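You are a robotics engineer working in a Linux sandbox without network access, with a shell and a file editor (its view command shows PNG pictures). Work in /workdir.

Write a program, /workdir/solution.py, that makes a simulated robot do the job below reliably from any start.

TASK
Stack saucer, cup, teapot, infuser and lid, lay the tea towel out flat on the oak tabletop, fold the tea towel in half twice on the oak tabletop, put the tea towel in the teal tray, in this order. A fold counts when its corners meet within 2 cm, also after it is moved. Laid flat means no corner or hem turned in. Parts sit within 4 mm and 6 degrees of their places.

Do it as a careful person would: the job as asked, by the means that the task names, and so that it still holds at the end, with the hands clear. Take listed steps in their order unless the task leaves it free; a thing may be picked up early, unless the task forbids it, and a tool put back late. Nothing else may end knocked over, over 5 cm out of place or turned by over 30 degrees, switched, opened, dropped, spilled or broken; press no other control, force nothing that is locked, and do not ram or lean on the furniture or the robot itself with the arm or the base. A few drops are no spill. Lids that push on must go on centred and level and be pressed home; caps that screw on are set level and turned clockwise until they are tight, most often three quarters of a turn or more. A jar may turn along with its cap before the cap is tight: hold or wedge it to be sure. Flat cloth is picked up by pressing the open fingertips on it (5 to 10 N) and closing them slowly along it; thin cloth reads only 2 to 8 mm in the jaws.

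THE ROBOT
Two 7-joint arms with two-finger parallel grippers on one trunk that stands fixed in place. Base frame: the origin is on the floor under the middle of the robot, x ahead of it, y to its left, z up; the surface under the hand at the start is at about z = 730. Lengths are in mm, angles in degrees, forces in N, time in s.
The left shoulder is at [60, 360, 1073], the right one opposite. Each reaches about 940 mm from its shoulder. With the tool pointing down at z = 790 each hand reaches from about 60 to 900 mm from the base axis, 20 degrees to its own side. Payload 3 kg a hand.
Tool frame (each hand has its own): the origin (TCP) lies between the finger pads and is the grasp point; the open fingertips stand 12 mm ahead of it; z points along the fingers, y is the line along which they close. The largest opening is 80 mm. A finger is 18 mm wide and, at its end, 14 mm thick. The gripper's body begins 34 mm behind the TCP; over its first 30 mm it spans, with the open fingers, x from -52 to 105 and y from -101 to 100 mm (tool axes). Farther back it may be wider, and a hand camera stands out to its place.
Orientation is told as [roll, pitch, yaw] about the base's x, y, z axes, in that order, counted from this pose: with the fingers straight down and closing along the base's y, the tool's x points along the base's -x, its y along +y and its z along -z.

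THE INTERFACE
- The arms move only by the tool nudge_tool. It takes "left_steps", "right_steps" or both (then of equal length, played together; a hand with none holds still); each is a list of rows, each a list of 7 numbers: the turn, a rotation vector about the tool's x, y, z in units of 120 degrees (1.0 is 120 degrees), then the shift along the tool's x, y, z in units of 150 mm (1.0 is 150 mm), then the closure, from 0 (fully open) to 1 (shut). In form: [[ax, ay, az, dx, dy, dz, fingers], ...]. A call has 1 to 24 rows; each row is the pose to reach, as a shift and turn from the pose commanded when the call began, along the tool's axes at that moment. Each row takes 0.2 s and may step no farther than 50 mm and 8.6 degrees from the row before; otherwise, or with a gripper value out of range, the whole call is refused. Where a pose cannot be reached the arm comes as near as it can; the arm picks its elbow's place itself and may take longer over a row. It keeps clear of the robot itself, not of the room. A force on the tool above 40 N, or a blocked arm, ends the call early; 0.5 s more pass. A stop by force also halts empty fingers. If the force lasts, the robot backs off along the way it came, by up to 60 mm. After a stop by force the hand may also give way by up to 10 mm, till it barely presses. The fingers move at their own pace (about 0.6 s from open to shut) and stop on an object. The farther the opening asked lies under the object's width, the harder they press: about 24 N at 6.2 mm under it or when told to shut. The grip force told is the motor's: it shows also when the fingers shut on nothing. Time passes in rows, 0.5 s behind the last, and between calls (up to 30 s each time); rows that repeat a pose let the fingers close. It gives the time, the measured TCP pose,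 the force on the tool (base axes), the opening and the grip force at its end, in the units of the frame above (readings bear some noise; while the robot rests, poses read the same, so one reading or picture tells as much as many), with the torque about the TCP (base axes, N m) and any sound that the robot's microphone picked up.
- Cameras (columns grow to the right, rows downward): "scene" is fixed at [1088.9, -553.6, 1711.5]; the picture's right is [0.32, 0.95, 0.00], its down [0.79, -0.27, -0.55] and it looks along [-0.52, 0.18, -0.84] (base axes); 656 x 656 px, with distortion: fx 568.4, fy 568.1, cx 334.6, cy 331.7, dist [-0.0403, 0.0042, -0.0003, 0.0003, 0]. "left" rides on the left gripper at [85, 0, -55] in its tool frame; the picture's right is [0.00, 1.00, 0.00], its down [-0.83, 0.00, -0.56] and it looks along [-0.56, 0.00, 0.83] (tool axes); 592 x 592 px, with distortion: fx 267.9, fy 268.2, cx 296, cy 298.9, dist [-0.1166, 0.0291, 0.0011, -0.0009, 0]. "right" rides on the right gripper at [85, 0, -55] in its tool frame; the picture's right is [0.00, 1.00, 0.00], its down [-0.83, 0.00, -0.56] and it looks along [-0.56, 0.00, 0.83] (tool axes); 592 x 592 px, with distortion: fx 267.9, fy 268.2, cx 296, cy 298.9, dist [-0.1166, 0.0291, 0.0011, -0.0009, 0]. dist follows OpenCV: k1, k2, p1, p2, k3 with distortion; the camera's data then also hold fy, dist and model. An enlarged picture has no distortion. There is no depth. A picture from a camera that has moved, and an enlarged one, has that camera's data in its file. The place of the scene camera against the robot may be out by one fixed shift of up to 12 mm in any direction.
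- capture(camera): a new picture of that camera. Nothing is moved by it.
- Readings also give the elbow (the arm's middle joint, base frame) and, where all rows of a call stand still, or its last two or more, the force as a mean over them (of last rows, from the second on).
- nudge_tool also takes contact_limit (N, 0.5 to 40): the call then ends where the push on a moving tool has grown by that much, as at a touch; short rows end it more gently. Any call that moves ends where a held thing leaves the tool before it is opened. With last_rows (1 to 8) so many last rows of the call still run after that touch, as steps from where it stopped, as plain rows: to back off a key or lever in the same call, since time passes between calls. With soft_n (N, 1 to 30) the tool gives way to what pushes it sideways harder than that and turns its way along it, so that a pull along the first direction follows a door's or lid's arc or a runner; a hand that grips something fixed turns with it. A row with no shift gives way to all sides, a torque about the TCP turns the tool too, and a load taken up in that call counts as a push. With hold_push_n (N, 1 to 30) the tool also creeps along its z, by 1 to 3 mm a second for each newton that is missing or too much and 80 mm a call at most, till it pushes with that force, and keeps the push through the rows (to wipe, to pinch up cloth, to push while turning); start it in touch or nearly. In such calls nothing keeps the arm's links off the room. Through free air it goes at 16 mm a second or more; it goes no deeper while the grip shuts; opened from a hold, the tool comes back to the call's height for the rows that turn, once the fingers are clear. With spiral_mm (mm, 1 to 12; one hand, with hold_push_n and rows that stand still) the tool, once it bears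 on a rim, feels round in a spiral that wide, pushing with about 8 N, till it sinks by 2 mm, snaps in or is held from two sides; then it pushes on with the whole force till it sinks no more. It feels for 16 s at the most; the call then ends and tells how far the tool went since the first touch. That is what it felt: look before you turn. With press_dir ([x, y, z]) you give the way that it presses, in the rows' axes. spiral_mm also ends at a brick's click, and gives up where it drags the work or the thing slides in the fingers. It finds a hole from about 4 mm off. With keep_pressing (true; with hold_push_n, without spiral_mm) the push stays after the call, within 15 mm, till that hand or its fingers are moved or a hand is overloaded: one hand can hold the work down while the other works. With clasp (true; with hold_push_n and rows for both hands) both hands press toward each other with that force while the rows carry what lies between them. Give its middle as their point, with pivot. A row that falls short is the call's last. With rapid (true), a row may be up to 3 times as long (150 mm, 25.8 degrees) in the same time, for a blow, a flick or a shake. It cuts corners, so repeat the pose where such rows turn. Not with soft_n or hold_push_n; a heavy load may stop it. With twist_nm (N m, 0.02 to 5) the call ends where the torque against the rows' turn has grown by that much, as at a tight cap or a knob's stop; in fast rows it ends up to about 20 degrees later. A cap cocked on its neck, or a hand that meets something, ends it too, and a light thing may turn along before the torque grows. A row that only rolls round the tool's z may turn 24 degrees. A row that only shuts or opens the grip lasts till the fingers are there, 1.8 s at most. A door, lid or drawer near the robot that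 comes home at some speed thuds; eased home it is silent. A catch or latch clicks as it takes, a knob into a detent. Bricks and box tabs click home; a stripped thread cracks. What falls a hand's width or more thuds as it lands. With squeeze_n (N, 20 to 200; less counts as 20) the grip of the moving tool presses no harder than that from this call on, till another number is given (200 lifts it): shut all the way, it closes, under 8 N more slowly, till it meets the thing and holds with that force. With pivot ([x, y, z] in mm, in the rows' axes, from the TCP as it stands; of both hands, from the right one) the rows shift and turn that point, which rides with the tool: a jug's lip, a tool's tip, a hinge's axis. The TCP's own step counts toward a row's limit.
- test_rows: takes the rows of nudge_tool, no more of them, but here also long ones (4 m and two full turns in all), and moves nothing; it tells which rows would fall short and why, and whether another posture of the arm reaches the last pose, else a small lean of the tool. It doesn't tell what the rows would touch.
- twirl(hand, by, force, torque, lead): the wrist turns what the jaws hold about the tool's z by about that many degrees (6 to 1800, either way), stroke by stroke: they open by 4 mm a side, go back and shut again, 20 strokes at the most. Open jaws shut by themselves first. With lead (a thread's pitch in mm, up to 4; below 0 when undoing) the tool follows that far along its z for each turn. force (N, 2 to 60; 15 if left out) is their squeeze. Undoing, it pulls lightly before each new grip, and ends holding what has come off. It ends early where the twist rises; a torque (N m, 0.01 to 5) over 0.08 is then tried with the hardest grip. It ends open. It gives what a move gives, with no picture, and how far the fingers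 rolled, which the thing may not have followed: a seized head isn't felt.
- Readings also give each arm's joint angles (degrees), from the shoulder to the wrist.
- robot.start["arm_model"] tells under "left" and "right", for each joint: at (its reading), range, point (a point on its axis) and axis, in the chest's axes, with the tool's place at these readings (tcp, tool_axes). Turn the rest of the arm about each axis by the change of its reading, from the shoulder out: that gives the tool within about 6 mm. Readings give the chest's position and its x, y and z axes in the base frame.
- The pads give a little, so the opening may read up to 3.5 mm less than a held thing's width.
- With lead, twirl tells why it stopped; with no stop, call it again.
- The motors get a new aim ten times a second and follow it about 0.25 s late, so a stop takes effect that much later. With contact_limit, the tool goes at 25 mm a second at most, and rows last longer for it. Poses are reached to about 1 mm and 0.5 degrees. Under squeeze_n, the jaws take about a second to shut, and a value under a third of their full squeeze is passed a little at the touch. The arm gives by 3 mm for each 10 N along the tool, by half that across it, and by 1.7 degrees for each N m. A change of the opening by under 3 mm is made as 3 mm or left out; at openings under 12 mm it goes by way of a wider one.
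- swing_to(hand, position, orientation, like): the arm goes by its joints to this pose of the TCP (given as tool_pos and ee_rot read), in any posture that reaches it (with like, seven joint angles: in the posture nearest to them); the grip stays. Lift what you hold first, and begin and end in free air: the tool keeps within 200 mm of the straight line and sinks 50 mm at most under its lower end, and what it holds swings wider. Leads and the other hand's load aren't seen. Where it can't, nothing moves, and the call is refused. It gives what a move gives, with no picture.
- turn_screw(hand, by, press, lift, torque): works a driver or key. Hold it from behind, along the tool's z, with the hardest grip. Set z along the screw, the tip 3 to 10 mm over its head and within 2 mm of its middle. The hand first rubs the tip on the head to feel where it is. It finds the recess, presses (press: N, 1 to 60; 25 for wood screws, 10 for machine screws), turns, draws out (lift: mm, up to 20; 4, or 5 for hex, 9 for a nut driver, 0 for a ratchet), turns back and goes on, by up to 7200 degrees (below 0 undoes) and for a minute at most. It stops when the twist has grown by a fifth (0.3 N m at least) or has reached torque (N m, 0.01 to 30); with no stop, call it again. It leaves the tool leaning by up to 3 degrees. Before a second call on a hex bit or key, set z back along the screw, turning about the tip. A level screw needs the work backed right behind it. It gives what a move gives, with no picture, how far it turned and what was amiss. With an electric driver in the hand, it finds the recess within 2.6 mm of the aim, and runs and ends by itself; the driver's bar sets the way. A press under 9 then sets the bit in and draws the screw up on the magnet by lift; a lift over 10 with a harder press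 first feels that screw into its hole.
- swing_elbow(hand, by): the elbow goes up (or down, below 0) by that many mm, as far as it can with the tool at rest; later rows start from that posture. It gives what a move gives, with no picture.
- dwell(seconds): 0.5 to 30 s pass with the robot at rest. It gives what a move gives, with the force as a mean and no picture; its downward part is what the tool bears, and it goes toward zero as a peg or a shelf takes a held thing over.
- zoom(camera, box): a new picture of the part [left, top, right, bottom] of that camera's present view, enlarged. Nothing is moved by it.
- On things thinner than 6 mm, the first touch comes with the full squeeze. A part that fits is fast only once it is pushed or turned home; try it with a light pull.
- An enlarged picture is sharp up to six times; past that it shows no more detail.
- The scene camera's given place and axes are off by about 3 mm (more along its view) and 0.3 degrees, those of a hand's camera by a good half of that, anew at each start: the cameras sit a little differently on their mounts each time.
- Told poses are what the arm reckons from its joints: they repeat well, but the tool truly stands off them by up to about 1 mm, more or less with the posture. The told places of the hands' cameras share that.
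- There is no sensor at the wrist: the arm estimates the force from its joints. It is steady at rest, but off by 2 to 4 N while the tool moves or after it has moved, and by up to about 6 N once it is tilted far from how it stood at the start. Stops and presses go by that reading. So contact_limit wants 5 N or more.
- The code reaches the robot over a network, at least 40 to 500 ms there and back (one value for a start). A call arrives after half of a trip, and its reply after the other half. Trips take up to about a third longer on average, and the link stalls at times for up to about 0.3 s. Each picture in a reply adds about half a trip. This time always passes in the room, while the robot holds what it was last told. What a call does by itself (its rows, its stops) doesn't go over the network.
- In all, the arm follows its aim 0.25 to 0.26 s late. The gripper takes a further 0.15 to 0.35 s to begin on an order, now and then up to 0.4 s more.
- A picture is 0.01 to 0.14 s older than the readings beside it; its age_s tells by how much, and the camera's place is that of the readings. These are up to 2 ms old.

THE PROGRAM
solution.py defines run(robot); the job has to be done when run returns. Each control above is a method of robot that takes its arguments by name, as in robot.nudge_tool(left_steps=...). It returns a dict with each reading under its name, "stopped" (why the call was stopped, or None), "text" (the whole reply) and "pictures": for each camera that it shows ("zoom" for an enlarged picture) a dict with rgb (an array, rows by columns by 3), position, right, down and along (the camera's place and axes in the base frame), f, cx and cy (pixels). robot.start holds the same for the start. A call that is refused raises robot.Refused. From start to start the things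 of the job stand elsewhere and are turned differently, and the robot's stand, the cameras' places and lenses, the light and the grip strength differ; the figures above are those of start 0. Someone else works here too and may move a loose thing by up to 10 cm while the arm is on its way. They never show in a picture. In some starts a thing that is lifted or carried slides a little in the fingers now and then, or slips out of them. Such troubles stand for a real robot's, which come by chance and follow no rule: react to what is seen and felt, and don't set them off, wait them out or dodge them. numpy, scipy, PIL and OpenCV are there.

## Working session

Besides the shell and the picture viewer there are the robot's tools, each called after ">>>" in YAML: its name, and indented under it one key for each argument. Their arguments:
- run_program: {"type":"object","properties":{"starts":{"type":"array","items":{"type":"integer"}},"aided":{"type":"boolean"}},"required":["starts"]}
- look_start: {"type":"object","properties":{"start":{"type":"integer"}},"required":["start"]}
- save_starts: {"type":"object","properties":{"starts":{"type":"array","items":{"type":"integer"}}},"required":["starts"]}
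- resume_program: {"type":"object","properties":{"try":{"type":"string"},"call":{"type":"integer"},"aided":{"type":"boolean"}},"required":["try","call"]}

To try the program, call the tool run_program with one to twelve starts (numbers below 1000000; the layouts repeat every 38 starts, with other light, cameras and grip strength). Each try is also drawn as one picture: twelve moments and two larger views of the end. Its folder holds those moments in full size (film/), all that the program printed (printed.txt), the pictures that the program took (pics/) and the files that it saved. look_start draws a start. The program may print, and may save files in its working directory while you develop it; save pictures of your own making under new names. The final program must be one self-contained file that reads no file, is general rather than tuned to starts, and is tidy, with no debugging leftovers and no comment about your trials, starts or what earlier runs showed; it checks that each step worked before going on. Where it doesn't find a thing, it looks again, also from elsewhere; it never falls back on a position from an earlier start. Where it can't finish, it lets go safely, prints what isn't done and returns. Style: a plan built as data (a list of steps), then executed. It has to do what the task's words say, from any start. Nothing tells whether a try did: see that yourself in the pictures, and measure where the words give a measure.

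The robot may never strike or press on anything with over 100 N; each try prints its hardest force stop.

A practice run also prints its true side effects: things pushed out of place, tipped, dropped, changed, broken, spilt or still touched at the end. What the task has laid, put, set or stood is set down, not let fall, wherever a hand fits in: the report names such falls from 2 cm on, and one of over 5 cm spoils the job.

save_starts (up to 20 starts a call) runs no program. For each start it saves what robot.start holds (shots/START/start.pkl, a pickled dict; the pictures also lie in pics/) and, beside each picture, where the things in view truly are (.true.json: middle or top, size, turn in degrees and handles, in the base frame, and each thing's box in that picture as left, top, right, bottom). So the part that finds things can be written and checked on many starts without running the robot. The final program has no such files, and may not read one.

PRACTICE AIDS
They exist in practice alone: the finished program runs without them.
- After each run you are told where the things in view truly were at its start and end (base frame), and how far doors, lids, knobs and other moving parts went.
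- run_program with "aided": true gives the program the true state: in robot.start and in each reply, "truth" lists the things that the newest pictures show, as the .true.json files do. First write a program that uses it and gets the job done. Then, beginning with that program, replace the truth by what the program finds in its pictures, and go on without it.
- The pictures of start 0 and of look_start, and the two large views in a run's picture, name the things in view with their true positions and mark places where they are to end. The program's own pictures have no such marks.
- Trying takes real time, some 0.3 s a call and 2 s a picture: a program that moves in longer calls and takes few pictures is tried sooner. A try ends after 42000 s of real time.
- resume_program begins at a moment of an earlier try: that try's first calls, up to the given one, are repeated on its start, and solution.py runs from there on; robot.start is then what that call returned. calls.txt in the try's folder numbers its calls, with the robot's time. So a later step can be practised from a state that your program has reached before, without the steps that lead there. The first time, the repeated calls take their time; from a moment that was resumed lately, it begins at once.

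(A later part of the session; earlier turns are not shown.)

```bash
cd /workdir; cat dev/towel.py
```

```text
# ---------------------------------------------------------------- finding corners in the air

DIAGONAL = 456.0


def beside(tip, toward, back, up, lean):
    return tip - bearing(toward) * back + UP * up, tool_axes(toward, lean)


def approach(hand, tip):
    """The heading along which a hand can best reach up to a point in the air."""
    swing = np.interp(norm((tip - SHOULDER[hand])[:2]), (350.0, 550.0, 650.0, 750.0), (80.0, 60.0, 42.0, 36.0))
    return azimuth(hand, tip) + (swing if hand == "right" else -swing)


def looking_poses(hand, tip):
    side = 1.0 if hand == "right" else -1.0
    return [beside(tip, approach(hand, tip) + side * swing, 215.0, 110.0, 85.0) for swing in (22.0, 0.0, -22.0)]


def reaching_poses(tip, toward):
    """Poses that bring the fingers, pointing upward, round a hanging corner from below."""
    return [beside(tip, toward, *place) for place in ((170.0, -30.0, 120.0), (15.0, -40.0, 125.0), (0.0, 20.0, 125.0))]


def legs_to_look(job, hand, tip):
    first, *rest = looking_poses(hand, tip)
    return [{hand: pose} for pose in job.rig.route(hand, job.rig.aim[hand], first, OPEN) + rest]


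def hang_up(job, holder, twist):
    """Lifts the towel clear of the table, to where the other hand can reach its lower end. Gives that place."""
    taker, options = other(holder), []
    for u, v, h in product(np.arange(-200.0, -39.0, 40.0), np.arange(-100.0, 261.0, 40.0), (300.0, 345.0, 390.0)):
        tip = job.table.at(u, v, h)
        if pointing_for_reach(holder, tip + UP * DIAGONAL)[1]:
            room = min(arm_room(job, taker, *pose) for pose in reaching_poses(tip, approach(taker, tip))[:2])
            distance = norm((tip - SHOULDER[taker])[:2])
            options.append((norm(tip - job.table.at(-100.0, -20.0, 300.0)) / 10.0 + lacking(room, 60.0, 5.0)
                            + lacking(130.0, abs(distance - 570.0), 20.0), tip))
    options.sort(key=lambda option: option[0])
    job.rig.raise_elbows(holder)
    for rank in RANKS[RANKS < len(options)]:
        tip = options[rank][1]
        toward = approach(taker, tip)
        stages = [raised(job, [holder], 300.0), {holder: (tip + UP * DIAGONAL, toward + 180.0 + twist)}]
        reaching = [{taker: pose} for pose in reaching_poses(tip, toward)]
        if job.rig.can(legs_through(job, stages) + legs_to_look(job, taker, tip) + reaching):
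            note('station', holder, rank, options[rank][0], job.table.local(tip))
            convey(job, stages)
            return tip
    raise Stuck("no place was found to hang the towel")


def find_lowest_corner(job, hand, guess):
    """Looks at the hanging towel from three sides, and again if it ends far from the guess or not plainly in a corner."""
    for last in (False, True):
        legs, views = legs_to_look(job, hand, guess), []
        if not job.rig.can(legs):
            break
        for part in (legs[:-2], legs[-2:-1], legs[-1:]):
            job.rig.play(part + [{hand: ()}])
            views.append(job.rig.capture(hand))
            note('look', 'low')
        tip, is_corner = lowest_point(views, guess)
        note('lowest', tip, 'low', is_corner, 'length', norm(tip - job.rig.aim[other(hand)][0]))
        if abs(tip[2] - guess[2]) < 110.0 and (is_corner or last):
            return tip, is_corner
        guess = at_height(guess, np.clip(tip[2] - 30.0, guess[2] + 10.0, guess[2] + 170.0))
    raise Failed("the lower end of the hanging towel was not found")


def levelling_legs(job, taker, tip, toward):
    """Legs that swing two hands from one above the other to side by side, with the tools turning downward."""
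    holder = other(taker)
    top = job.rig.aim[holder][0]
    span, legs = np.clip(norm(top - tip) - 70.0, 250.0, 370.0), []
    for share in (1 / 3, 2 / 3, 1.0):
        line = bearing(toward) * np.sin(share * np.pi / 2) + UP * np.cos(share * np.pi / 2)
        middle = at_height((top + tip) / 2, np.interp(share, (0, 1), ((top + tip)[2] / 2, tip[2] + 120.0)))
        legs.append(poses_of({taker: (middle - line * span / 2, toward), holder: (middle + line * span / 2, toward + 180.0)}))
        if share < 1.0:
            legs[-1][taker] = beside(middle - line * span / 2, toward, 0.0, 0.0, 125.0 * (1.0 - share))
    return legs


def take_lowest_corner(job, holder, twist):
    """Hangs the towel from one hand and takes its lowest corner with the other. Gives how far down that hung."""
    rig, taker = job.rig, other(holder)
    tip, is_corner = find_lowest_corner(job, taker, hang_up(job, holder, twist))
    length = norm(tip - rig.aim[holder][0])
    for swing in (0.0, 12.0, -12.0, 24.0, -24.0):
        toward = approach(taker, tip) + swing
        poses, levelling = reaching_poses(tip, toward), levelling_legs(job, taker, tip, toward)
        if min(arm_room(job, taker, *pose) for pose in poses) > 10.0 and rig.can([{taker: pose} for pose in poses] + levelling):
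            break
    else:
        raise Failed("the hand does not get to the hanging corner")
    rig.move(taker, *poses[:2])
    rig.move(taker, poses[2], (), (None, None, 0.0), step=22.0)
    note('air', swing, rig.width(taker), 'held', rig.capture(taker))
    if not job.holds(taker):
        rig.move(taker, (None, None, OPEN), *poses[1::-1], looking_poses(taker, tip)[1])
        raise Failed("the hanging corner was not gripped")
    if not rig.play(levelling, step=40.0, persist=3) or not all(map(job.holds, HANDS)):
        raise Failed("the towel slipped out of the fingers")
    note('level', 'held')
    job.cornered = job.cornered | {taker} if is_corner else job.cornered - {taker}
    return length


def hand_over(job, keeper):
    """Brings both hands close together high above the table and lets one of them go."""
    rig, hand, path = job.rig, other(keeper), ((0.0, 630.0),)
    lays = lays_over(job, np.arange(-260.0, -19.0, 40.0), np.arange(-100.0, 121.0, 40.0), np.arange(-150.0, -29.0, 20.0), 1.0)
    here = {hand: p for hand, (p, _) in rig.aim.items()}
    costs = sum(norm(p - here[hand]) for hand, (p, _) in lays.stages(250.0, path)[0].items()) / 30.0
    costs += lacking(-job.table.outside(TABLE_HALF, lays.at(0.0, 0.0)), 100.0)
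    try:
        lay = best_lay(job, "hand the towel over", lays, costs, 250.0, path)
    except Stuck:
        release(job, [hand], OPEN)
        job.park(hand)
        return
    convey(job, [raised(job, HANDS, LIFT)] + lay.stages(250.0, path))
    rig.move(hand, (None, None, OPEN))
    p, yaw = lay.stages(510.0, path)[0][hand]
    rig.move(hand, (p, leant_for_reach(hand, p, yaw)))


# ---------------------------------------------------------------- laying the towel out

SHORT_SPAN = 295.0
LIFT = 200.0
FLAT_AT = -73.0
CROWN = ((253.0, 275.0), (245.0, 215.0), (125.0, 150.0), (0.0, 62.0))
SPREAD = ((405.0, 425.0), (400.0, 392.0), (280.0, 320.0), (125.0, 180.0), (50.0, 108.0), (15.0, 62.0), (0.0, 40.0))


def pinching_cost(job, hand, points, spread):
    """A cost for how badly a hand could pinch at points that may turn out so far from these."""
    return (lacking(spare_reach(hand, at_height(points, TABLE_Z + 14.0)), spread - 15.0)
            + lacking(clear_of_trays(job, points), spread + 45.0, 4.0)
            + lacking(-job.table.outside(TABLE_HALF, points), spread + 15.0, 4.0)
            + lacking(clear_of_china(job, points), spread + 70.0, 6.0))


class Lays:
    """Ways for both hands to lay the towel down, moving square to the line between them with the cloth trailing.

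    Each has the middle between the hands at its end, the heading from the left hand to the right one, and each
    hand's yaw against that line.
    """

    def __init__(self, *fields):
        self.fields = np.broadcast_arrays(*fields)
        self.x, self.y, self.angle, self.side, *self.grips = self.fields

    def __getitem__(self, index):
        return Lays(*(field[index] for field in self.fields))

    def at(self, along, back, h=0.0):
        middle = np.stack([self.x, self.y, np.full_like(self.x, TABLE_Z + h)], -1)
        return middle + bearing(self.angle) * along + bearing(self.angle + 90.0 * self.side) * back

    def onward(self):
        return self.angle - 90.0 * self.side

    def stages(self, span, path):
        return [{hand: (self.at(way * span / 2, back, h), self.angle + grip)
                 for hand, way, grip in zip(HANDS, (-1, 1), self.grips)} for back, h in path]


def lays_over(job, us, vs, angles, side):
    u, v, angle = (x.ravel() for x in np.meshgrid(us, vs, angles))
    return Lays(*job.table.at(u, v).T[:2], job.table.angle + angle, side, 0.0, 0.0)


def best_lay(job, what, lays, costs, span, path, twisting=None):
    """Chooses among lays with their costs, and with yaws that twist the cloth little more than is asked by hand."""
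    aim = job.rig.aim
    line = heading(aim["right"][0] - aim["left"][0])
    asked = [(twisting or {}).get(hand, 0.0) for hand in HANDS]
    reach = sum(lacking(spare_reach(hand, p), -60.0, 20.0)
                for stage in lays.stages(span, path[::3]) for hand, (p, _) in stage.items())
    best = np.argsort(costs + reach)[:120, None, None]
    twists = np.meshgrid(*[np.arange(-90.0, 91.0, 30.0)] * 2)
    lays = Lays(*lays[best].fields[:4], *(yaw_of(aim[hand][1]) - line + x + twist for hand, x, twist in zip(HANDS, asked, twists)))
    stages = lays.stages(span, path)
    costs = costs[best] + sum((twist / 20.0) ** 2 for twist in twists) + sum(stage_cost(job, x) for x in stages) / 3
    for hand, x in zip(HANDS, asked):
        roll = wrist_roll(hand, *stages[0][hand]) - wrist_roll(hand, aim[hand][0], yaw_of(aim[hand][1]))
        costs += IMPOSSIBLE * (np.abs(roll - x) > 190.0)
    lift = raised(job, HANDS, LIFT)
    return lays[choose(job, what, costs, lambda index: legs_through(job, [lift] + lays[index].stages(span, path)))]


def hang_taut(job, lay, path, longest):
    """Lifts the towel to the start of a path and pulls it taut. Gives how far apart the hands then are."""
    span = norm(job.rig.aim["left"][0] - job.rig.aim["right"][0])
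    convey(job, [raised(job, HANDS, LIFT)] + lay.stages(np.clip(span - 15.0, 190.0, longest - 85.0), path[:1]))
    return stretch(job, longest)


def across_line(pinches, line):
    """Ways to pinch, with a cost where the pleat would not run along a line."""
    return [(cost + 12.0 * np.sin(np.radians(yaw - heading(line))) ** 2, point, yaw) for cost, point, yaw in pinches]


def take_two(job, pairs):
    """Pinches the best of some pairs (cost, tip, tip) with both hands. Tells whether they got to one."""
    options = []
    for cost, *tips in pairs:
        for order in (tips, tips[::-1]):
            line = order[1].point - order[0].point
            ways = {hand: across_line(tip.pinches, line) for hand, tip in zip(HANDS, order)}
            turned = lacking(70.0, abs(wrap(heading(line) - job.table.angle + 90.0)), 4.0)
            lifted = crowding(*(arm_balls(hand, tip.point + UP * LIFT, -UP, heading(line)) for hand, tip in zip(HANDS, order)))
            options += [(cost + more + turned + lifted, poses) for more, poses in press_pairs(job, ways, NIP.gap)]
    try:
        poses = reachable(job, [option for option in options if option[0] < 300.0], NIP.gap)
    except Failed:
        return False
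    job.respread += 1
    if not pinch(job, poses, NIP):
        raise Failed("the towel was not gripped by both hands")
    return True


def take_anywhere(job, outline):
    """Pinches the towel with one hand, at best on a square corner far from its middle."""
    ways = [(cost + abs(tip.angle - 90.0) / 6.0 + (240.0 - norm(tip.point - outline.middle)) / 4.0, point, yaw)
            for tip in outline.tips() for cost, point, yaw in tip.pinches]
    ways += [(110.0, outline.middle, yaw) for yaw in (0.0, 60.0, 120.0)]
    if not pinch(job, reachable(job, [x for hand in HANDS for x in press_poses(job, hand, ways, NIP.gap)], NIP.gap), NIP):
        raise Failed("the towel was not gripped")


def next_corner(lays, keeper, back=158.0):
    """Where the corner a short edge from the keeper's lies, once the towel hung by its diagonal has been trailed."""
    return lays.at(105.0 if keeper == "right" else -105.0, back)


def lifting_cost(job, stage):
    """The cost of a stage once the hands have risen from it with the towel."""
    return stage_cost(job, {hand: (at_height(p, TABLE_Z + LIFT), yaw) for hand, (p, yaw) in stage.items()})


def edge_cost(job, keeper, held, yaw, corner, spread):
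    """The cost of pinching a corner while the keeper holds the one next to it, and of lifting both."""
    hand, line = other(keeper), heading(held - corner)
    stages = [{hand: (at_height(corner, TABLE_Z + 14.0), line + half_turn), keeper: (held, yaw)} for half_turn in (0.0, 180.0)]
    return pinching_cost(job, hand, corner, spread) + np.min([stage_cost(job, x) + lifting_cost(job, x) for x in stages], 0) / 2


def crown_plans(job):
    """For each hand as the keeper: the least cost, and the ways with their costs, to trail the two free corners.

    Which of them comes out on top changes with the keeper and with the way of trailing, so a choice that has
    failed is not made again at once.
    """
    grid = np.meshgrid(np.arange(-220.0, 161.0, 20.0), np.arange(-180.0, 101.0, 20.0), np.arange(-135.0, -44.0, 15.0), (1.0, -1.0))
    u, v, angle, side = (x.ravel() for x in grid)
    every = Lays(*job.table.at(u, v).T[:2], job.table.angle + angle, side, 0.0, 180.0)
    plans = []
    for keeper in HANDS:
        touchdown = next_corner(every, keeper, CROWN[1][0] + 15.0)
        costs = lacking(np.minimum(-job.table.outside(TABLE_HALF, touchdown), clear_of_trays(job, touchdown)), 50.0, 4.0)
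        costs += np.abs(angle + 90.0) / 10.0 + 60.0 * (keeper not in job.cornered) + 70.0 * (winding(keeper, side) == job.winding)
        for (back, h), along in product(CROWN, np.linspace(-230.0, 230.0, 9)):
            hem = every.at(along, back, h - min(h, 222.0, 380.0 - 1.45 * abs(along)))
            costs += lacking(clear_of_china(job, hem), 45.0, 5.0)
        best = np.argsort(costs + pinching_cost(job, other(keeper), next_corner(every, keeper), 40.0))[:900]
        lays = every[best]
        stages = lays.stages(450.0, CROWN)
        costs = costs[best] + edge_cost(job, keeper, *stages[-1][keeper], next_corner(lays, keeper), 40.0)
        whole = costs + sum(stage_cost(job, stages[i]) for i in (0, 2, 3)) / 3
        best = np.argsort(whole)[:100]
        plans.append((whole.min(), keeper, lays[best], costs[best]))
    return plans


def winding(keeper, side):
    return side if keeper == "left" else -side


def lay_crown(job, keeper, lays, costs):
    """Pulls the diagonal taut and trails the corners that hang below it on the table.

    Gives where the corner next to the keeper should lie.
    """
    lay = best_lay(job, "hang the towel by its diagonal", lays, costs, 450.0, CROWN)
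    span = hang_taut(job, lay, CROWN, 475.0) - 8.0
    note('crown', 'held', keeper, lay.side)
    if span > 454.0:
        job.cornered = set(HANDS)
    convey(job, lay.stages(span, CROWN), step=30.0)
    job.winding = winding(keeper, lay.side)
    return next_corner(lay, keeper)


def lean_away(job, keeper, place):
    """Leans the keeper's tool so that its arm leaves room over a place."""
    p, axes = job.rig.aim[keeper]
    for aside in (0.5, 0.25):
        leant = leant_for_reach(keeper, p, yaw_of(axes), unit(at_height(place - p, 0.0)) * aside)
        if job.clearance(p, leant, 0.0, job.posts()) > 20.0 and job.rig.can([{keeper: (p, leant)}]):
            job.rig.move(keeper, (p, leant))
            return


def make_room(job, keeper, corner):
    """Moves the keeper so that the other hand can pinch a corner, drawing that along if need be. Gives its new place."""
    job.park(other(keeper))
    p, axes = job.rig.aim[keeper]
    places = Frame(p, 0.0).grid(160.0, 160.0, 20.0, 62.0)
    away = at_height(places - corner, 0.0)
    drawn = np.maximum(norm(away) - 238.0, 0.0)
    corners = corner + unit(away) * drawn[..., None]
    stage = {keeper: (places, yaw_of(axes) + wrap(heading(away) - heading(p - corner)))}
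    costs = edge_cost(job, keeper, *stage[keeper], corners, 15.0) + norm(places - p) / 8.0 + drawn / 5.0 + lacking(norm(away), 215.0)
    index = choose(job, "make room at the towel's corner", costs, lambda index: legs_through(job, [candidate(index, costs.shape, stage)]))
    convey(job, [candidate(index, costs.shape, stage)], step=25.0)
    return corners[index]


def take_next_corner(job, keeper, place):
    """Lets the other hand go and pinches with it the corner that lies near a place."""
    hand, grip, cramped = other(keeper), NIP, False
    for _ in range(3):
        lean_away(job, keeper, place)
        release(job, [hand] if job.rig.gap[hand] < OPEN else [])
        held = at_height(job.rig.aim[keeper][0], TABLE_Z)
        tips = Outline([job.look(place, 340.0)], job.table).tips()
        note('tips', job.table.local(place), [(job.table.local(tip.point)[:2].astype(int), int(tip.angle)) for tip in tips], 'towel')
        tips = [tip for tip in tips if 125.0 < norm(tip.point - held) < 280.0 and norm(tip.point - place) < 100.0 and tip.angle < 125.0]
        if not tips:
            raise Failed("the towel's next corner did not show")
        tip = min(tips, key=lambda tip: norm(tip.point - place) + 2.0 * abs(tip.angle - 90.0))
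        options = [(cost + lifting_cost(job, stage_of({keeper: job.rig.aim[keeper], **poses})) / 2, poses)
                   for cost, poses in press_poses(job, hand, across_line(tip.pinches, tip.point - held), grip.gap)]
        try:
            poses = reachable(job, [option for option in options if cramped or option[0] < 110.0], grip.gap)
        except Failed:
            place, cramped = make_room(job, keeper, tip.point), True
            continue
        if pinch(job, poses, grip):
            return
        place, grip = tip.point, WIDE_NIP
    raise Failed("the towel's next corner was not gripped")


def lane(job):
    """The line between the trays, as a place along the table's v, that the towel is best laid along and folded on."""
    vs = np.arange(-120.0, 120.0, 4.0)
    lines = job.table.at(np.linspace(-270.0, 120.0, 14), vs[:, None])
    room = clear_of_trays(job, lines).min(1)
    costs = lacking(room, TOWEL[1] / 2 + 45.0, 20.0) + lacking(room, TOWEL[1] / 2 + 10.0, 1.0)
    costs += creasing_cost(job, job.table.at(FLAT_AT, vs), np.full_like(vs, job.table.angle + 90.0), TOWEL[1]) / 4.0
    return vs[np.argmin(costs)]


def spread(job, keeper=None):
    """Draws the towel by the two held corners onto the table, and lets them drop just past its near edge.

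    If it does not come out in its full width, a corner that was taken in the air may be twisted: it is turned.
    """
    middle = lane(job)
    lays = lays_over(job, np.arange(-342.0, -279.0, 12.0), middle + np.arange(-48.0, 25.0, 12.0), -90.0, 1.0)
    u, v, _ = job.table.local(lays.at(0.0, 0.0)).T
    costs = np.abs(u + 318.0) / 2.0 + np.abs(v - middle) / 2.0
    costs += lacking(clear_of_trays(job, job.table.at(-100.0, v)), TOWEL[1] / 2 + 10.0, 3.0)
    for twist in (0.0, -150.0, 300.0) if keeper else (0.0,):
        lay = best_lay(job, "spread the towel", lays, costs, 235.0, SPREAD, {keeper: twist * job.winding})
        span = hang_taut(job, lay, SPREAD, SHORT_SPAN + 10.0)
        if span > SHORT_SPAN:
            raise Failed("the hands did not have a short edge of the towel")
        note('edge', 'held', keeper, twist * job.winding, [int(wrap(g)) for g in lay.grips])
        convey(job, lay.stages(span - 6.0, SPREAD), step=30.0)
        job.towel = lay.at(0.0, 200.0)
        width = scene_width(job, Frame(lay.at(0.0, 275.0), job.table.angle))
        note('share', width, 'towel')
        if width > TOWEL[1] - 35.0:
            break
        convey(job, lay.stages(span - 6.0, SPREAD[2::-1]))
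    else:
        raise Failed("the towel did not open on the table")
    job.winding = 0.0
    apart = lay.stages(span + 60.0, ((-8.0, 48.0),))
    clear = all(job.clearance(*pose, 50.0, job.posts()) > 15.0 for pose in poses_of(apart[0]).values())
    release(job, HANDS, 50.0, apart * clear)


def slide(job, ways, shift, turned=0.0):
    """Presses on the cloth in one of some ways (a cost, the middle, the yaw) and slides it, turning as well."""
    posts, options = job.posts(), []
    for hand in HANDS:
        for cost, poses in press_poses(job, hand, ways, OPEN):
            p, axes = poses[hand]
            final = turn(UP, turned) @ axes
            if abs(wrist_roll(hand, p + shift, yaw_of(final)) - wrist_roll(hand, p, yaw_of(axes)) - turned) < 120.0:
                cost += job.pose_cost(hand, p + shift, final, OPEN, posts) + lacking(wrist_bend(hand, p + shift, final), 3.0, 2.5)
                options.append((cost, poses))
    poses = reachable(job, options, OPEN)
    (hand, (_, axes)), = poses.items()
    press(job, poses, OPEN, 6.5)
    job.rig.move(hand, (job.rig.aim[hand][0] + shift, turn(UP, turned) @ axes), (), step=13.0, swing=7.0,
                 hold_push_n=6.5, press_dir=[float(x) for x in -axes[2]])
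    release(job, [hand], OPEN)


def draw_onto_table(job):
    """Draws the towel by its far end until the near end has come up over the table's edge."""
    outline = see_towel(job)
    note('laid', outline, 'towel')
    u, v, _ = job.table.local(outline.rim).T
    if u.max() < -170.0:
        raise Failed("too little of the towel lay on the table")
    middles = [np.mean([v[band].min(), v[band].max()]) if band.any() else 0.0
               for band in (np.abs(u - u.max() + 60.0) < 30.0, np.abs(u + 240.0) < 20.0)]
    end = np.median(u[(u > u.max() - 90.0) & (np.abs(v - middles[0]) < 60.0) | (u == u.max())])
    skew = np.clip(np.degrees(np.arctan2(middles[0] - middles[1], max(end + 180.0, 150.0))), -10.0, 10.0)
    point = job.table.at(end - 20.0, middles[0])
    goal = job.table.at(FLAT_AT + TOWEL[0] / 2 - 20.0, np.clip(lane(job), middles[0] - 25.0, middles[0] + 25.0))
    note('draw', skew, job.table.local(point), job.table.local(goal))
    slide(job, [(0.0, point, job.table.angle + skew)], goal - point, -skew)
    job.towel = goal - job.table.u * 180.0


def set_down_cloth(job):
    """Opens the hands, after laying whatever cloth they hold on the free part of the table."""
    holders = sorted((hand for hand in HANDS if job.holds(hand)), key=lambda hand: spare_reach(hand, job.table.at(-100.0, 0.0, 50.0)))
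    release(job, [hand for hand in HANDS if hand not in holders[-1:] and job.rig.gap[hand] < OPEN], OPEN)
    for hand in holders[-1:]:
        with suppress(Stuck):
            job.park(other(hand))
        ends = job.table.grid(200.0, 120.0, 20.0)[:, :, None]
        yaws = yaw_of(job.rig.aim[hand][1]) + np.array([0.0, -60.0, 60.0])
        stages = [{hand: (ends + job.table.u * u + UP * h, yaws)} for u, h in ((160.0, 470.0), (150.0, 330.0), (0.0, 35.0))]
        costs = sum(stage_cost(job, stage) for stage in stages) + norm(ends - job.table.at(-150.0, -20.0)) / 5.0
        costs += lacking(clear_of_china(job, ends), 130.0) + lacking(-job.table.outside(TABLE_HALF, ends), 80.0)
        lift = raised(job, [hand], 300.0)

        def legs_of(index):
            return legs_through(job, [lift] + [candidate(index, costs.shape, stage) for stage in stages])

        with suppress(Failed):
            job.rig.play(legs_of(choose(job, "set the towel down", costs, legs_of)), step=35.0, persist=4)
        job.towel = at_height(job.rig.aim[hand][0], TABLE_Z) + job.table.u * 80.0
        release(job, [hand], OPEN)


def short_edges(outline):
    """Pairs of square corners, with costs, that lie a short edge apart on a towel that is mostly open."""
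    pairs = []
    for a, b in combinations(outline.tips(), 2):
        flaws = abs(norm(a.point - b.point) - TOWEL[1]), abs(a.angle - 90.0), abs(b.angle - 90.0)
        depth = abs(np.cross(unit(a.point - b.point), outline.middle - a.point)[2])
        if outline.area > 0.65 * TOWEL.prod() and flaws[0] < 40.0 and max(flaws[1:]) < 22.0 and depth > 145.0:
            pairs.append((sum(flaws) / 2.0, a, b))
    return pairs


def take_short_edge(job):
    """From the towel in one hand or both, gets to both holding the ends of a short edge. Gives the keeper."""
    holder = max((hand for hand in HANDS if job.holds(hand)), key=lambda hand: hand in job.cornered)
    for count in range(4):
        if job.holds(other(holder)):
            hand_over(job, holder)
        elif job.rig.gap[other(holder)] < OPEN:
            release(job, [other(holder)], OPEN)
            job.park(other(holder))
        if job.rig.twisted(other(holder)):
            job.park(other(holder))
        length = take_lowest_corner(job, holder, (-70.0, 0.0, 70.0)[job.rounds % 3])
        holder = other(holder)
        if length > 410.0 - 10.0 * count:
            plans = crown_plans(job)
            cost, keeper, lays, costs = min(plans, key=lambda plan: plan[0])
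            note('crown cost', [plan[0] for plan in plans], sorted(job.cornered), job.winding)
            if keeper in job.cornered or count:
                take_next_corner(job, keeper, lay_crown(job, keeper, lays, costs))
                return keeper
    raise Failed("the towel did not hang open")


def far_edge(job, outline):
    """The same for the far end of a towel that is nearly flat. Spread by that end, it is turned over."""
    frame, size = outline.box(job.table.angle)
    tips = []
    for side in (-1.0, 1.0):
        point = outline.rim[np.argmin(norm(outline.rim - frame.at(size[0] / 2, side * size[1] / 2)))]
        middle = point - frame.u * 30.0 - frame.v * side * 12.0
        tips.append(Tip(point, 90.0, [(abs(skew) / 4.0, middle, frame.angle + 90.0 + skew) for skew in (0.0, -20.0, 20.0)]))
    nearly_flat = outline.area > 0.85 * TOWEL.prod() and size[0] > size[1] and norm(tips[0].point - tips[1].point) > 215.0
    return [(0.0, *tips)] * bool(nearly_flat)


def open_out(job):
    """One round of getting a short edge into the hands and spreading the towel by it."""
    job.rounds, keeper = job.rounds + 1, None
    if len(job.free_hands()) < 2:
        keeper = take_short_edge(job)
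    elif not (job.respread < 2 and take_two(job, far_edge(job, job.outline))
              or job.respread == 0 and take_two(job, short_edges(job.outline))):
        job.respread = 0
        take_anywhere(job, job.outline)
        keeper = take_short_edge(job)
    spread(job, keeper)
    draw_onto_table(job)


def lies_flat(job):
    """Looks at the towel from right above and tells whether it lies on the tabletop with nothing turned in."""
    job.outline = see_towel(job, closely=True)
    frame, size = job.outline.box(job.table.angle)
    corners, deepest = job.outline.dents(frame, size)
    note('flat', job.table.local(frame.centre), frame.angle - job.table.angle, size, corners, deepest, job.outline.bluntness(frame, size), 'towel')
    on_top = job.table.outside(TABLE_HALF, job.outline.rim).max() < 6.0 and clear_of_trays(job, job.outline.rim).min() > -6.0
    straight = np.all(size > TOWEL - 6.0) and corners.max() < 18.0 and deepest < 13.0
    return on_top and straight and job.outline.bluntness(frame, size).max() < 7.0


def lay_flat(job):
    """Opens the towel out once, from however it lies or hangs, and checks it."""
    stuck = sum(isinstance(failure, Stuck) for failure in job.failures[-2:]) == 2
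    if stuck or len(job.failures) > 3 or job.crease is not None:
        job.crease = None
        set_down_cloth(job)
    if len(job.free_hands()) == 2:
        job.failures.clear()
        release(job, [hand for hand in HANDS if job.rig.gap[hand] < OPEN], OPEN)
        job.outline = job.outline or see_towel(job)
    open_out(job)
    if not lies_flat(job):
        raise Failed("a corner or hem of the towel is turned in")
```

```bash
cd /workdir; cat dev/cloth.py
```

```text
# ---------------------------------------------------------------- seeing the towel

TOWEL = np.array([392.0, 270.0])


def yellowness(view):
    red, yellow, _ = np.moveaxis(view.tones, -1, 0)
    return (ramp(yellow - red, 0.28, 0.62) * ramp(red, -0.2, -0.05)).astype(np.float32)


def outer_contour(mask):
    """The columns and rows round a mask's largest patch."""
    return max(cv2.findContours(mask.astype(np.uint8), cv2.RETR_EXTERNAL, cv2.CHAIN_APPROX_NONE)[0], key=len)[:, 0]


@dataclass
class Tip:
    """A pointed place of the outline, with ways to pinch it: a cost, the middle and the tool's yaw."""
    point: np.ndarray
    angle: float
    pinches: list


class Outline:
    """The towel as it shows from above: its area, its middle, and points 2 mm apart round its rim."""
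    CELL = 1.5

    def __init__(self, views, table):
        points = table.grid(TABLE_HALF[0] + 45.0, TABLE_HALF[1], self.CELL, 2.0)[:-int(45.0 / self.CELL)]
        cover, count = pooled(views, [yellowness(view) for view in views], points)
        labels, number = ndimage.label(ndimage.binary_opening(ndimage.gaussian_filter(cover, 0.7) > 0.5))
        sizes = np.bincount(labels.ravel(), minlength=2)[1:] * self.CELL ** 2
        if sizes.max() < 1500.0:
            raise Failed("the towel was not seen")
        mask = ndimage.binary_fill_holes(labels == np.argmax(sizes) + 1)
        self.area, self.middle = mask.sum() * self.CELL ** 2, points[mask].mean(0)
        columns, rows = outer_contour(mask).T
        rim = ndimage.gaussian_filter1d(points[rows, columns], 1.0, axis=0, mode="wrap")
        length = np.cumsum(norm(rim - np.roll(rim, 1, 0)))
        chosen = np.searchsorted(length, np.arange(0.0, length[-1], 2.0))
        self.rim, self.sure = rim[chosen], ndimage.binary_erosion(count > 0, iterations=3, border_value=1)[rows, columns][chosen]
        if np.cross(self.rim, np.roll(self.rim, -1, 0))[:, 2].sum() < 0:
            self.rim, self.sure = self.rim[::-1], self.sure[::-1]
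        self.rim += np.cross(unit(np.roll(self.rim, -2, 0) - np.roll(self.rim, 2, 0)), UP) * self.CELL / 2

    def tips(self):
        rim, count = self.rim, len(self.rim)
        ahead, behind = np.roll(rim, -18, 0) - rim, np.roll(rim, 18, 0) - rim
        angle = (heading(behind) - heading(ahead)) % 360.0
        sharpest = (angle == ndimage.minimum_filter1d(angle, 31, mode="wrap")) & (angle < 140.0)
        tips = []
        for i in np.flatnonzero(sharpest & ndimage.minimum_filter1d(self.sure, 31, mode="wrap")):
            pinches = []
            for way in (1, -1):
                near, middle, far, across = (rim[(i + way * k) % count] for k in (4, 15, 27, -15))
                inward = np.cross(UP, unit(far - near)) * way
                point = middle + inward * min(12.0, norm(across - middle) / 2)
                pinches += [(abs(skew) / 4.0, point, heading(inward) + skew) for skew in (0.0, -20.0, 20.0)]
            inward = unit(unit(ahead[i]) + unit(behind[i]))
            pinches += [(12.0, rim[i] + inward * 34.0, heading(inward) + 90.0), (18.0, rim[i] + inward * 34.0, heading(inward))]
            tips.append(Tip(rim[i], angle[i], pinches))
        return tips

    def box(self, angle):
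        """The frame and the size of the rectangle that the rim follows, with u nearest to this heading."""
        centre, _, turned = cv2.minAreaRect(self.rim[:, :2].astype(np.float32))
        frame = Frame((*centre, 0.0), angle + wrap(turned - angle, 90.0))
        for _ in range(3):
            local = frame.local(self.rim)[:, :2]
            half, sides, slopes = np.abs(local).max(0), np.zeros((2, 2)), []
            for axis, sign in product((0, 1), (-1, 1)):
                on = (local[:, axis] * sign > half[axis] / 2) & (np.abs(local[:, 1 - axis]) < 0.7 * half[1 - axis])
                along, out = local[on, 1 - axis], local[on, axis]
                if on.sum() < 10:
                    return frame, 2 * half
                sides[axis, (sign + 1) // 2] = np.median(out)
                slopes.append((np.polyfit(along, out, 1)[0] * (1 if axis else -1), half[1 - axis] ** 2))
            slope = np.average(np.array(slopes)[:, 0], weights=np.array(slopes)[:, 1])
            frame = Frame(frame.at(*sides.mean(1)), frame.angle + np.degrees(np.arctan(slope)))
        return frame, sides[:, 1] - sides[:, 0]

    def edges_across(self, frame, u, band=25.0):
        """Where the rim lies on both sides of a frame's u axis, near this place along it."""
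        local = frame.local(self.rim)
        near = local[np.abs(local[:, 0] - u) < band, 1]
        if not (np.any(near < 0) and np.any(near > 0)):
            raise Failed("the towel has lost its shape")
        return np.array([np.median(near[near < 0]), np.median(near[near > 0])])

    def dents(self, frame, size):
        """How far the rim stays from each corner of a rectangle, and its deepest dent anywhere."""
        corners = frame.at(size[0] / 2 * np.array([-1, -1, 1, 1]), size[1] / 2 * np.array([-1, 1, -1, 1]), 2.0)
        return norm(self.rim - corners[:, None]).min(1), -frame.outside(size / 2, self.rim).min()

    def bluntness(self, frame, size):
        """How far the rim stays from the point where its two straight runs would meet, at each corner."""
        local, gaps = frame.local(self.rim)[:, :2], []
        for signs in product((-1, 1), repeat=2):
            inside = size / 2 - local * signs
            runs = [inside[(inside[:, axis] < 25.0) & (np.abs(inside[:, 1 - axis] - 42.0) < 17.0), axis] for axis in (0, 1)]
            gaps.append(norm(inside - [np.median(run) for run in runs]).min() if all(map(len, runs)) else np.inf)
        return np.array(gaps)


def see_towel(job, closely=False):
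    """The outline of the towel on the table. Closely takes two looks from right above it."""
    views = []
    for place in (job.towel, job.table.at(-120.0, -150.0), job.table.at(-120.0, 120.0), job.table.at(100.0, 0.0)):
        if closely and not views:
            hand = job.hover(place, 360.0)
            views.append(job.capture(hand))
            job.turn_half_round(hand)
            views.append(job.capture(hand))
        else:
            views.append(job.look(place, 430.0))
        try:
            outline = Outline(views, job.table)
        except Failed:
            continue
        job.towel = outline.middle
        note('towel', outline)
        if outline.sure.mean() > 0.97 or len(views) > 3:
            return outline
    raise Lost("the towel was not found")


def scene_width(job, frame):
    """How wide the scene camera shows the towel across a frame's u axis, near its centre, where no arm hides it."""
    view, points = job.capture("scene"), frame.grid(30.0, 220.0, 5.0, 2.0)
    cover, seen = view.sample(yellowness(view), points)
    for hand in HANDS:
        offsets = posed_balls(hand, *job.rig.aim[hand]) - points[..., None, :]
        seen &= np.all(norm(np.cross(offsets, unit(view.origin - points)[..., None, :])) > BALLS + 15.0, -1)
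    hidden = ~seen & (np.abs(frame.local(points)[..., 1]) < TOWEL[1] / 2)
    note('hidden', hidden.mean())
    return 5.0 * np.median(np.sum((cover > 0.5) & seen | hidden, 1))


def lower_tips(view, guess):
    """Rays to the lowest places of the hanging towel's outline in a picture, with the outline's angle at each.

    Cloth seen edge-on is pale, so the outline takes in whatever is faintly yellow and joins the plainly yellow part.
    """
    across = np.cross(unit(at_height(guess - view.origin, 0.0)), UP)
    points = guess + np.arange(-200.0, 200.0)[:, None] * across + np.arange(-150.0, 310.0)[:, None, None] * UP
    tones, seen = view.sample(view.tones, points)
    red, yellow, _ = np.moveaxis(tones, -1, 0)
    labels = ndimage.label(seen & (yellow - red > 0.45) & (red > -0.1))[0]
    plain = np.isin(labels, np.flatnonzero(np.bincount(labels.ravel())[1:] > 300) + 1)
    if not plain.any():
        raise Failed("the hanging towel was not seen")
    tint, away = yellow - 0.7 * np.abs(red), ndimage.distance_transform_edt(~plain)
    faint = seen & (away < 55.0) & (tint > np.median(tint[(away > 25.0) & (away < 90.0)]) + 0.1)
    tips = []
    for mask in (plain, faint | plain):
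        labels = ndimage.label(mask, np.ones((3, 3)))[0]
        rim = outer_contour(labels == np.argmax(np.bincount(labels[plain])))
        before, after = (unit(np.roll(rim, way * 14, 0) - rim) for way in (1, -1))
        angle = np.degrees(np.arccos(np.clip(np.sum(before * after, -1), -1.0, 1.0)))
        height = rim[:, 1] + angle / 8.0
        lowest = (height == ndimage.minimum_filter1d(height, 41, mode="wrap")) & (height < height.min() + 70.0)
        tips += [(unit(points[rim[i, 1], rim[i, 0]] - view.origin), angle[i])
                 for i in sorted(np.flatnonzero(lowest), key=height.take)[:3]]
    return tips


def lowest_point(views, guess):
    """The lowest place of the hanging towel on which the views agree, and whether it is plainly a corner."""
    sightings, options = [[(view.origin, *tip) for tip in lower_tips(view, guess)] for view in views], []
    for some in [sightings, *combinations(sightings, 2)]:
        for origins, rays, angles in (zip(*tips) for tips in product(*some)):
            off_ray = [np.eye(3) - np.outer(ray, ray) for ray in rays]
            point = np.linalg.solve(sum(off_ray), sum(x @ origin for x, origin in zip(off_ray, origins)))
            apart = max(norm(x @ (point - origin)) for x, origin in zip(off_ray, origins))
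            doubt = 8.0 * apart if some is sightings else 24.0 * apart + 60.0
            cost = point[2] + doubt + max(angles) / 4.0 + IMPOSSIBLE * (norm(point - guess) > 330.0)
            options.append((cost, point, doubt < 100.0 and max(angles) < 130.0))
    return min(options, key=lambda option: option[0])[1:]


# ---------------------------------------------------------------- handling cloth

@dataclass
class Grip:
    """How to pinch: the push, the fingers' gap when set down and when the pleat stands, and their rise then.

    They close through the gaps in shut only till they bear on the pleat, since a hard squeeze makes layers slide on
    each other. A pleat that reads thinner than least has not taken every layer.
    """
    push: float
    gap: float
    narrow: float
    rise: float
    shut: tuple
    least: float = 0.6


NIP = Grip(9.0, 42.0, 14.0, 3.0, (0.0,))
WIDE_NIP = Grip(9.0, 56.0, 16.0, 3.0, (0.0,))
ONE_LAYER = Grip(9.0, 50.0, 18.0, 3.5, (3.3,))
TWO_LAYERS = Grip(16.0, 54.0, 20.0, 2.0, (1.5,), 2.9)
SCOOP = Grip(9.0, 60.0, 22.0, 3.0, (12.0, 8.6, 5.3, 2.0), 2.9)


def clear_of_trays(job, points):
    return np.minimum(job.tray.outside(TRAY_HALF, points), job.tea_tray.outside(TEA_TRAY_HALF, points))


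def clear_of_china(job, points, radius=0.0):
    """How far points, or level discs round them, are from the tea things with their handles."""
    room = np.inf
    for part, placing in job.placings.items():
        reach = max([part.radius] + [r for r, _ in part.limbs]) / 2 + part.radius / 2
        beside = norm((points - placing.foot)[..., :2]) - reach - radius
        room = np.minimum(room, np.maximum(beside, points[..., 2] - placing.foot[2] - part.height))
    return room


def arm_room(job, hand, p, axes):
    """How far a whole arm stays above the trays and off the tea things."""
    undersides = posed_balls(hand, p, axes) - UP * BALLS[:, None]
    return min(clear_of_china(job, undersides, BALLS).min(), undersides[:, 2].min() - TABLE_Z - TRAY_RIM)


def asides(stage):
    """How two hands that are close lean their tools toward each other, which keeps the arms apart.

    Hands that stand back to back, with their cameras outward, need little of that.
    """
    if len(stage) == 1:
        return dict.fromkeys(stage, 0.0)
    line = at_height(stage["right"][0] - stage["left"][0], 0.0)
    inward = {"left": unit(line), "right": -unit(line)}
    backs = sum(ramp(np.sum(bearing(stage[hand][1]) * inward[hand], -1), 0.8, 0.95) for hand in HANDS)
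    lean = 0.36 * ramp(304.0 - 62.0 * backs - norm(line), 0.0, 55.0)
    return {hand: inward[hand] * lean[..., None] for hand in HANDS}


def poses_of(stage):
    return {hand: (stage[hand][0], leant_for_reach(hand, *stage[hand], aside)) for hand, aside in asides(stage).items()}


def stage_of(poses):
    return {hand: (p, yaw_of(axes)) for hand, (p, axes) in poses.items()}


def headroom(job, p, pointing, yaw):
    """How far the lower corners of the gripper's body stay above the table and off the trays."""
    camera, across = tool_sides(pointing, yaw)
    corners = np.array([p - 34.0 * pointing + x * camera + y * across for x, y, z in HAND_BODY if z == -34.0])
    heights = corners[..., 2] - TABLE_Z
    return np.min([np.maximum(frame.outside(half, corners), heights - top) for frame, half, top in (
        (job.table, TABLE_HALF, 0.0), (job.tray, TRAY_HALF, TRAY_RIM + 6.0), (job.tea_tray, TEA_TRAY_HALF, TEA_TRAY_RIM + 6.0))], (0, 1))


def stage_cost(job, stage, upright=30.0):
    """The cost of hands at places, given as {hand: (positions, yaws)} for any number of candidates at once."""
    cost, arms = 0.0, []
    for hand, aside in asides(stage).items():
        p, yaw = stage[hand]
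        pointing, reached = pointing_for_reach(hand, p, aside)
        arms.append(arm_balls(hand, p, pointing, yaw))
        cost = cost + upright * (1.0 - np.sum(pointing * unit(aside - UP), -1)) + ~reached * IMPOSSIBLE
        cost = cost + lacking(160.0 - np.abs(wrist_roll(hand, p, yaw)), 25.0, 4.0) + column_cost(arms[-1])
        room = clear_of_china(job, arms[-1][..., :6, :] - UP * 35.0, 45.0).min(-1)
        cost = cost + lacking(room, 35.0, 4.0) + lacking(room, 20.0, 1.0)
        cost = cost + lacking(headroom(job, p, pointing, yaw), 11.0, 0.3)
        for frame, half, rim in ((job.tray, TRAY_HALF, TRAY_RIM), (job.tea_tray, TEA_TRAY_HALF, TEA_TRAY_RIM)):
            cost = cost + lacking(np.maximum(frame.outside(half, p), p[..., 2] - TABLE_Z - rim + 28.0), 55.0, 1.5)
        cost = cost + lacking(p[..., 0], 230.0) + lacking(-job.table.local(p)[..., 0], 125.0 - TABLE_HALF[0], 2.0)
    return cost + crowding(*arms, *(SHOULDER[other(hand)][None] for hand in stage if len(stage) == 1))


def candidate(index, shape, stage):
    """One candidate's stage out of a stage of many."""
    return {hand: (np.broadcast_to(p, (*shape, 3))[index], np.broadcast_to(yaw, shape)[index])
            for hand, (p, yaw) in stage.items()}


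def legs_through(job, stages):
    """Legs through stages, with the tools leant for reach. Two hands turn round each other without parting."""
    now, legs = stage_of(job.rig.aim), []
    for stage in stages:
        rolls = {hand: [wrist_roll(hand, *now[hand]), wrist_roll(hand, *stage[hand])] for hand in stage}
        parts = max(max(abs(rolls[hand][1] - rolls[hand][0]) / 60.0, norm(p - now[hand][0]) / 170.0)
                    for hand, (p, _) in stage.items())
        for share in np.linspace(0.0, 1.0, int(parts) + 2)[1:]:
            places = {hand: now[hand][0] + (p - now[hand][0]) * share for hand, (p, _) in stage.items()}
            if len(stage) == 2:
                spans = [at_height(x["left"][0] - x["right"][0], 0.0) for x in (now, stage)]
                angle = heading(spans[0]) + wrap(heading(spans[1]) - heading(spans[0])) * share
                half = bearing(angle) * np.interp(share, (0, 1), norm(spans)) / 2
                middle = (places["left"] + places["right"]) / 2
                places = {hand: at_height(middle + half * side, places[hand][2]) for hand, side in zip(HANDS, (1, -1))}
            legs.append(poses_of({hand: (p, np.interp(share, (0, 1), rolls[hand]) - wrist_roll(hand, p, 0.0))
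                                  for hand, p in places.items()}))
        now.update(stage)
    return legs


def choose(job, what, costs, legs_of):
    """The index of the cheapest candidate whose legs clear everything and pass a dry run, or nearly do."""
    order, posts, best = np.argsort(costs, axis=None), job.posts(), (IMPOSSIBLE, None)
    job.rig.raise_elbows(*HANDS)
    for flat in order[RANKS[RANKS < len(order)]]:
        index = np.unravel_index(flat, costs.shape)
        if costs[index] < best[0]:
            legs = legs_of(index)
            rows = job.rig.samples(legs, 60.0, 30.0)[1:]
            room = min((job.clearance(p, axes, 20.0, posts) for row in rows for p, axes, _ in row.values()), default=np.inf)
            short = job.rig.shortfall(legs) if room > 8.0 else np.inf
            note('choose', what[:22], costs[index], room, short, [(hand[0], job.table.local(p).astype(int), int(wrap(yaw_of(y) - job.table.angle))) for hand, (p, y) in legs[-1].items()] if short < 45 else '')
            if short < 45.0 and costs[index] + 2.0 * short < best[0]:
                best = (costs[index] + 2.0 * short, index)
    if best[1] is None:
        raise Stuck("no way was found to " + what)
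    return best[1]


def convey(job, stages, step=40.0):
    """Takes the cloth through stages and checks that the hands still have it."""
    arrived = job.rig.play(legs_through(job, stages), step=step, persist=4, slack=28.0)
    note('convey', 'towel')
    if not all(job.holds(hand) for stage in stages for hand in stage):
        raise Failed("the towel slipped out of the fingers")
    if not arrived:
        raise Stuck("the hands did not get through with the towel")


def raised(job, hands, h):
    """The stage in which the hands have risen, if need be, to a height above the table."""
    return {hand: (at_height(p, max(p[2], TABLE_Z + h)), yaw) for hand, (p, yaw) in stage_of(job.rig.aim).items() if hand in hands}


def press_poses(job, hand, ways, gap):
    """Costs and poses for setting both fingertips on the cloth, from ways to do so: a cost, the middle and the yaw.

    Close to its shoulder an arm is folded and chatters as it presses, the more so with the tool upright.
    """
    posts, options = job.posts(), []
    for (extra, point, yaw), half_turn, lean in product(ways, (0.0, 180.0), (0.0, 10.0, -10.0, 20.0, -20.0, 30.0, -30.0)):
        axes = tool_axes(yaw + half_turn, lean)
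        p = at_height(point, TABLE_Z + 2.0 - TIP * axes[2, 2] + 9.0 * abs(axes[2, 0]))
        folded = ramp(450.0 - norm((p - SHOULDER[hand])[:2]), 0.0, 70.0)
        cost = extra + job.pose_cost(hand, p, axes, gap, posts) + abs(lean) + folded * (20.0 if lean else 45.0)
        if cost < IMPOSSIBLE:
            cost += lacking(wrist_bend(hand, p, axes), 3.0, 2.5) + job.turn_cost(hand, p, axes) / 4
            options.append((cost, {hand: (p, axes)}))
    return options


def press_pairs(job, ways, gap):
    """The same for both hands at once, from each hand's ways."""
    options = [press_poses(job, hand, ways[hand], gap) for hand in HANDS]
    if not all(options):
        return []
    left, right = (np.array([posed_balls(hand, *poses[hand]) for _, poses in some]) for hand, some in zip(HANDS, options))
    crowds = crowding(left[:, None], right) / 2
    return [(a[0] + b[0] + crowd, {**a[1], **b[1]})
            for (a, b), crowd in zip(product(*options), crowds.ravel()) if crowd < IMPOSSIBLE / 2]


def reachable(job, options, gap):
    """The poses of the cheapest option (cost, {hand: pose}) that a dry run finds a way to, and up from."""
    options = sorted((option for option in options if option[0] < IMPOSSIBLE), key=lambda option: option[0])
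    for rank in RANKS[RANKS < len(options)]:
        poses = options[rank][1]
        job.park(*(hand for hand in HANDS if hand not in poses or rank > 2))
        lifted = poses_of({hand: (p + UP * 140.0, yaw_of(axes)) for hand, (p, axes) in poses.items()})
        if job.rig.can(job.legs_to(above(poses, gap)) + [poses, lifted]):
            note('reach', rank, options[rank][0], [(hand[0], job.table.local(p)[:2], yaw_of(axes) - job.table.angle, np.degrees(np.arccos(-axes[2, 2] * 0.999999))) for hand, (p, axes) in poses.items()])
            return poses
    raise Stuck("the hands do not get to the towel")


def above(poses, gap):
    return {hand: (p + UP * 60.0, axes, gap) for hand, (p, axes) in poses.items()}


def press(job, poses, gap, force, narrow=None):
    """Presses the open fingertips on the cloth at poses ({hand: (position, axes)}) and may slowly change their gap."""
    rig, job.outline = job.rig, None
    job.go(above(poses, gap))
    rig.play([{hand: (p + UP * h,) for hand, (p, _) in poses.items()} for h in (16.0, 9.0, 5.0)], step=24.0)
    downs = {hand: -axes[2] for hand, (_, axes) in poses.items()}
    alike = np.ptp(list(downs.values()), axis=0).max() < 0.2
    for hands in [list(poses)] if alike else [[hand] for hand in poses]:
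        down = [float(x) for x in unit(sum(downs[hand] for hand in hands))]
        for rest in (6, 2, 2):
            legs = [dict(dict.fromkeys(hands, ()), rows=rest)]
            if narrow:
                legs.append(dict(dict.fromkeys(hands, (None, None, narrow)), rows=int(abs(gap - narrow) / 4.0)))
            rig.play(legs, persist=2, hold_push_n=force, press_dir=down)
            if "passed its limit" not in (rig.reading["stopped"] or ""):
                break
            rig.gap.update({hand: rig.width(hand) for hand in hands})


def pinch(job, poses, grip):
    """Gathers a pleat at poses, takes the pressure off and closes on it. Tells whether every hand has it."""
    rig = job.rig
    job.cornered -= set(poses)
    press(job, poses, grip.gap, grip.push, grip.narrow)
    note('gathered', 'towel')
    rig.play([dict({hand: (rig.aim[hand][0] + UP * (grip.rise + 0.45 * grip.push),) for hand in poses}, rows=2)], persist=1)
    rig.settle(*poses)
    for gap in grip.shut:
        rig.play([dict(dict.fromkeys(poses, (None, None, gap)), rows=3 if gap == grip.shut[0] else 1), dict.fromkeys(poses, ())], persist=2)
        note('pinch', gap, [(rig.width(hand), rig.reading[hand + '_finger_force']) for hand in poses], 'towel')
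        if all(rig.reading[hand + "_finger_force"] > 3.0 for hand in poses):
            break
    return all(rig.width(hand) > grip.least for hand in poses)


def release(job, hands, gap=50.0, onward=()):
    """Opens the hands and lifts them away, after going onward through any stages, which tips the pleat over."""
    rig = job.rig
    if not hands:
        return
    job.cornered -= set(hands)
    rig.play([dict.fromkeys(hands, (None, None, gap))])
    legs = legs_through(job, onward) or [{hand: (rig.aim[hand][0] + UP * 8.0,) for hand in hands}]
    rig.play(legs + [{hand: (pose[0] + UP * 80.0,) for hand, pose in legs[-1].items()}], step=30.0, persist=2)


def stretch(job, longest):
    """Parts the hands slowly until the cloth between them is taut. Gives how far apart they then are."""
    rig = job.rig
    span = rig.aim["left"][0] - rig.aim["right"][0]
    outward = unit(span) * max(longest - norm(span), 6.0) / 2
    stage = {hand: (rig.aim[hand][0] + outward * side, yaw_of(rig.aim[hand][1])) for hand, side in zip(HANDS, (1, -1))}
    rig.play([poses_of(stage)], step=10.0, contact_limit=6.0)
    note('stretch', norm(rig.pose("left")[0] - rig.pose("right")[0]), 'towel')
    return norm(rig.pose("left")[0] - rig.pose("right")[0])
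```

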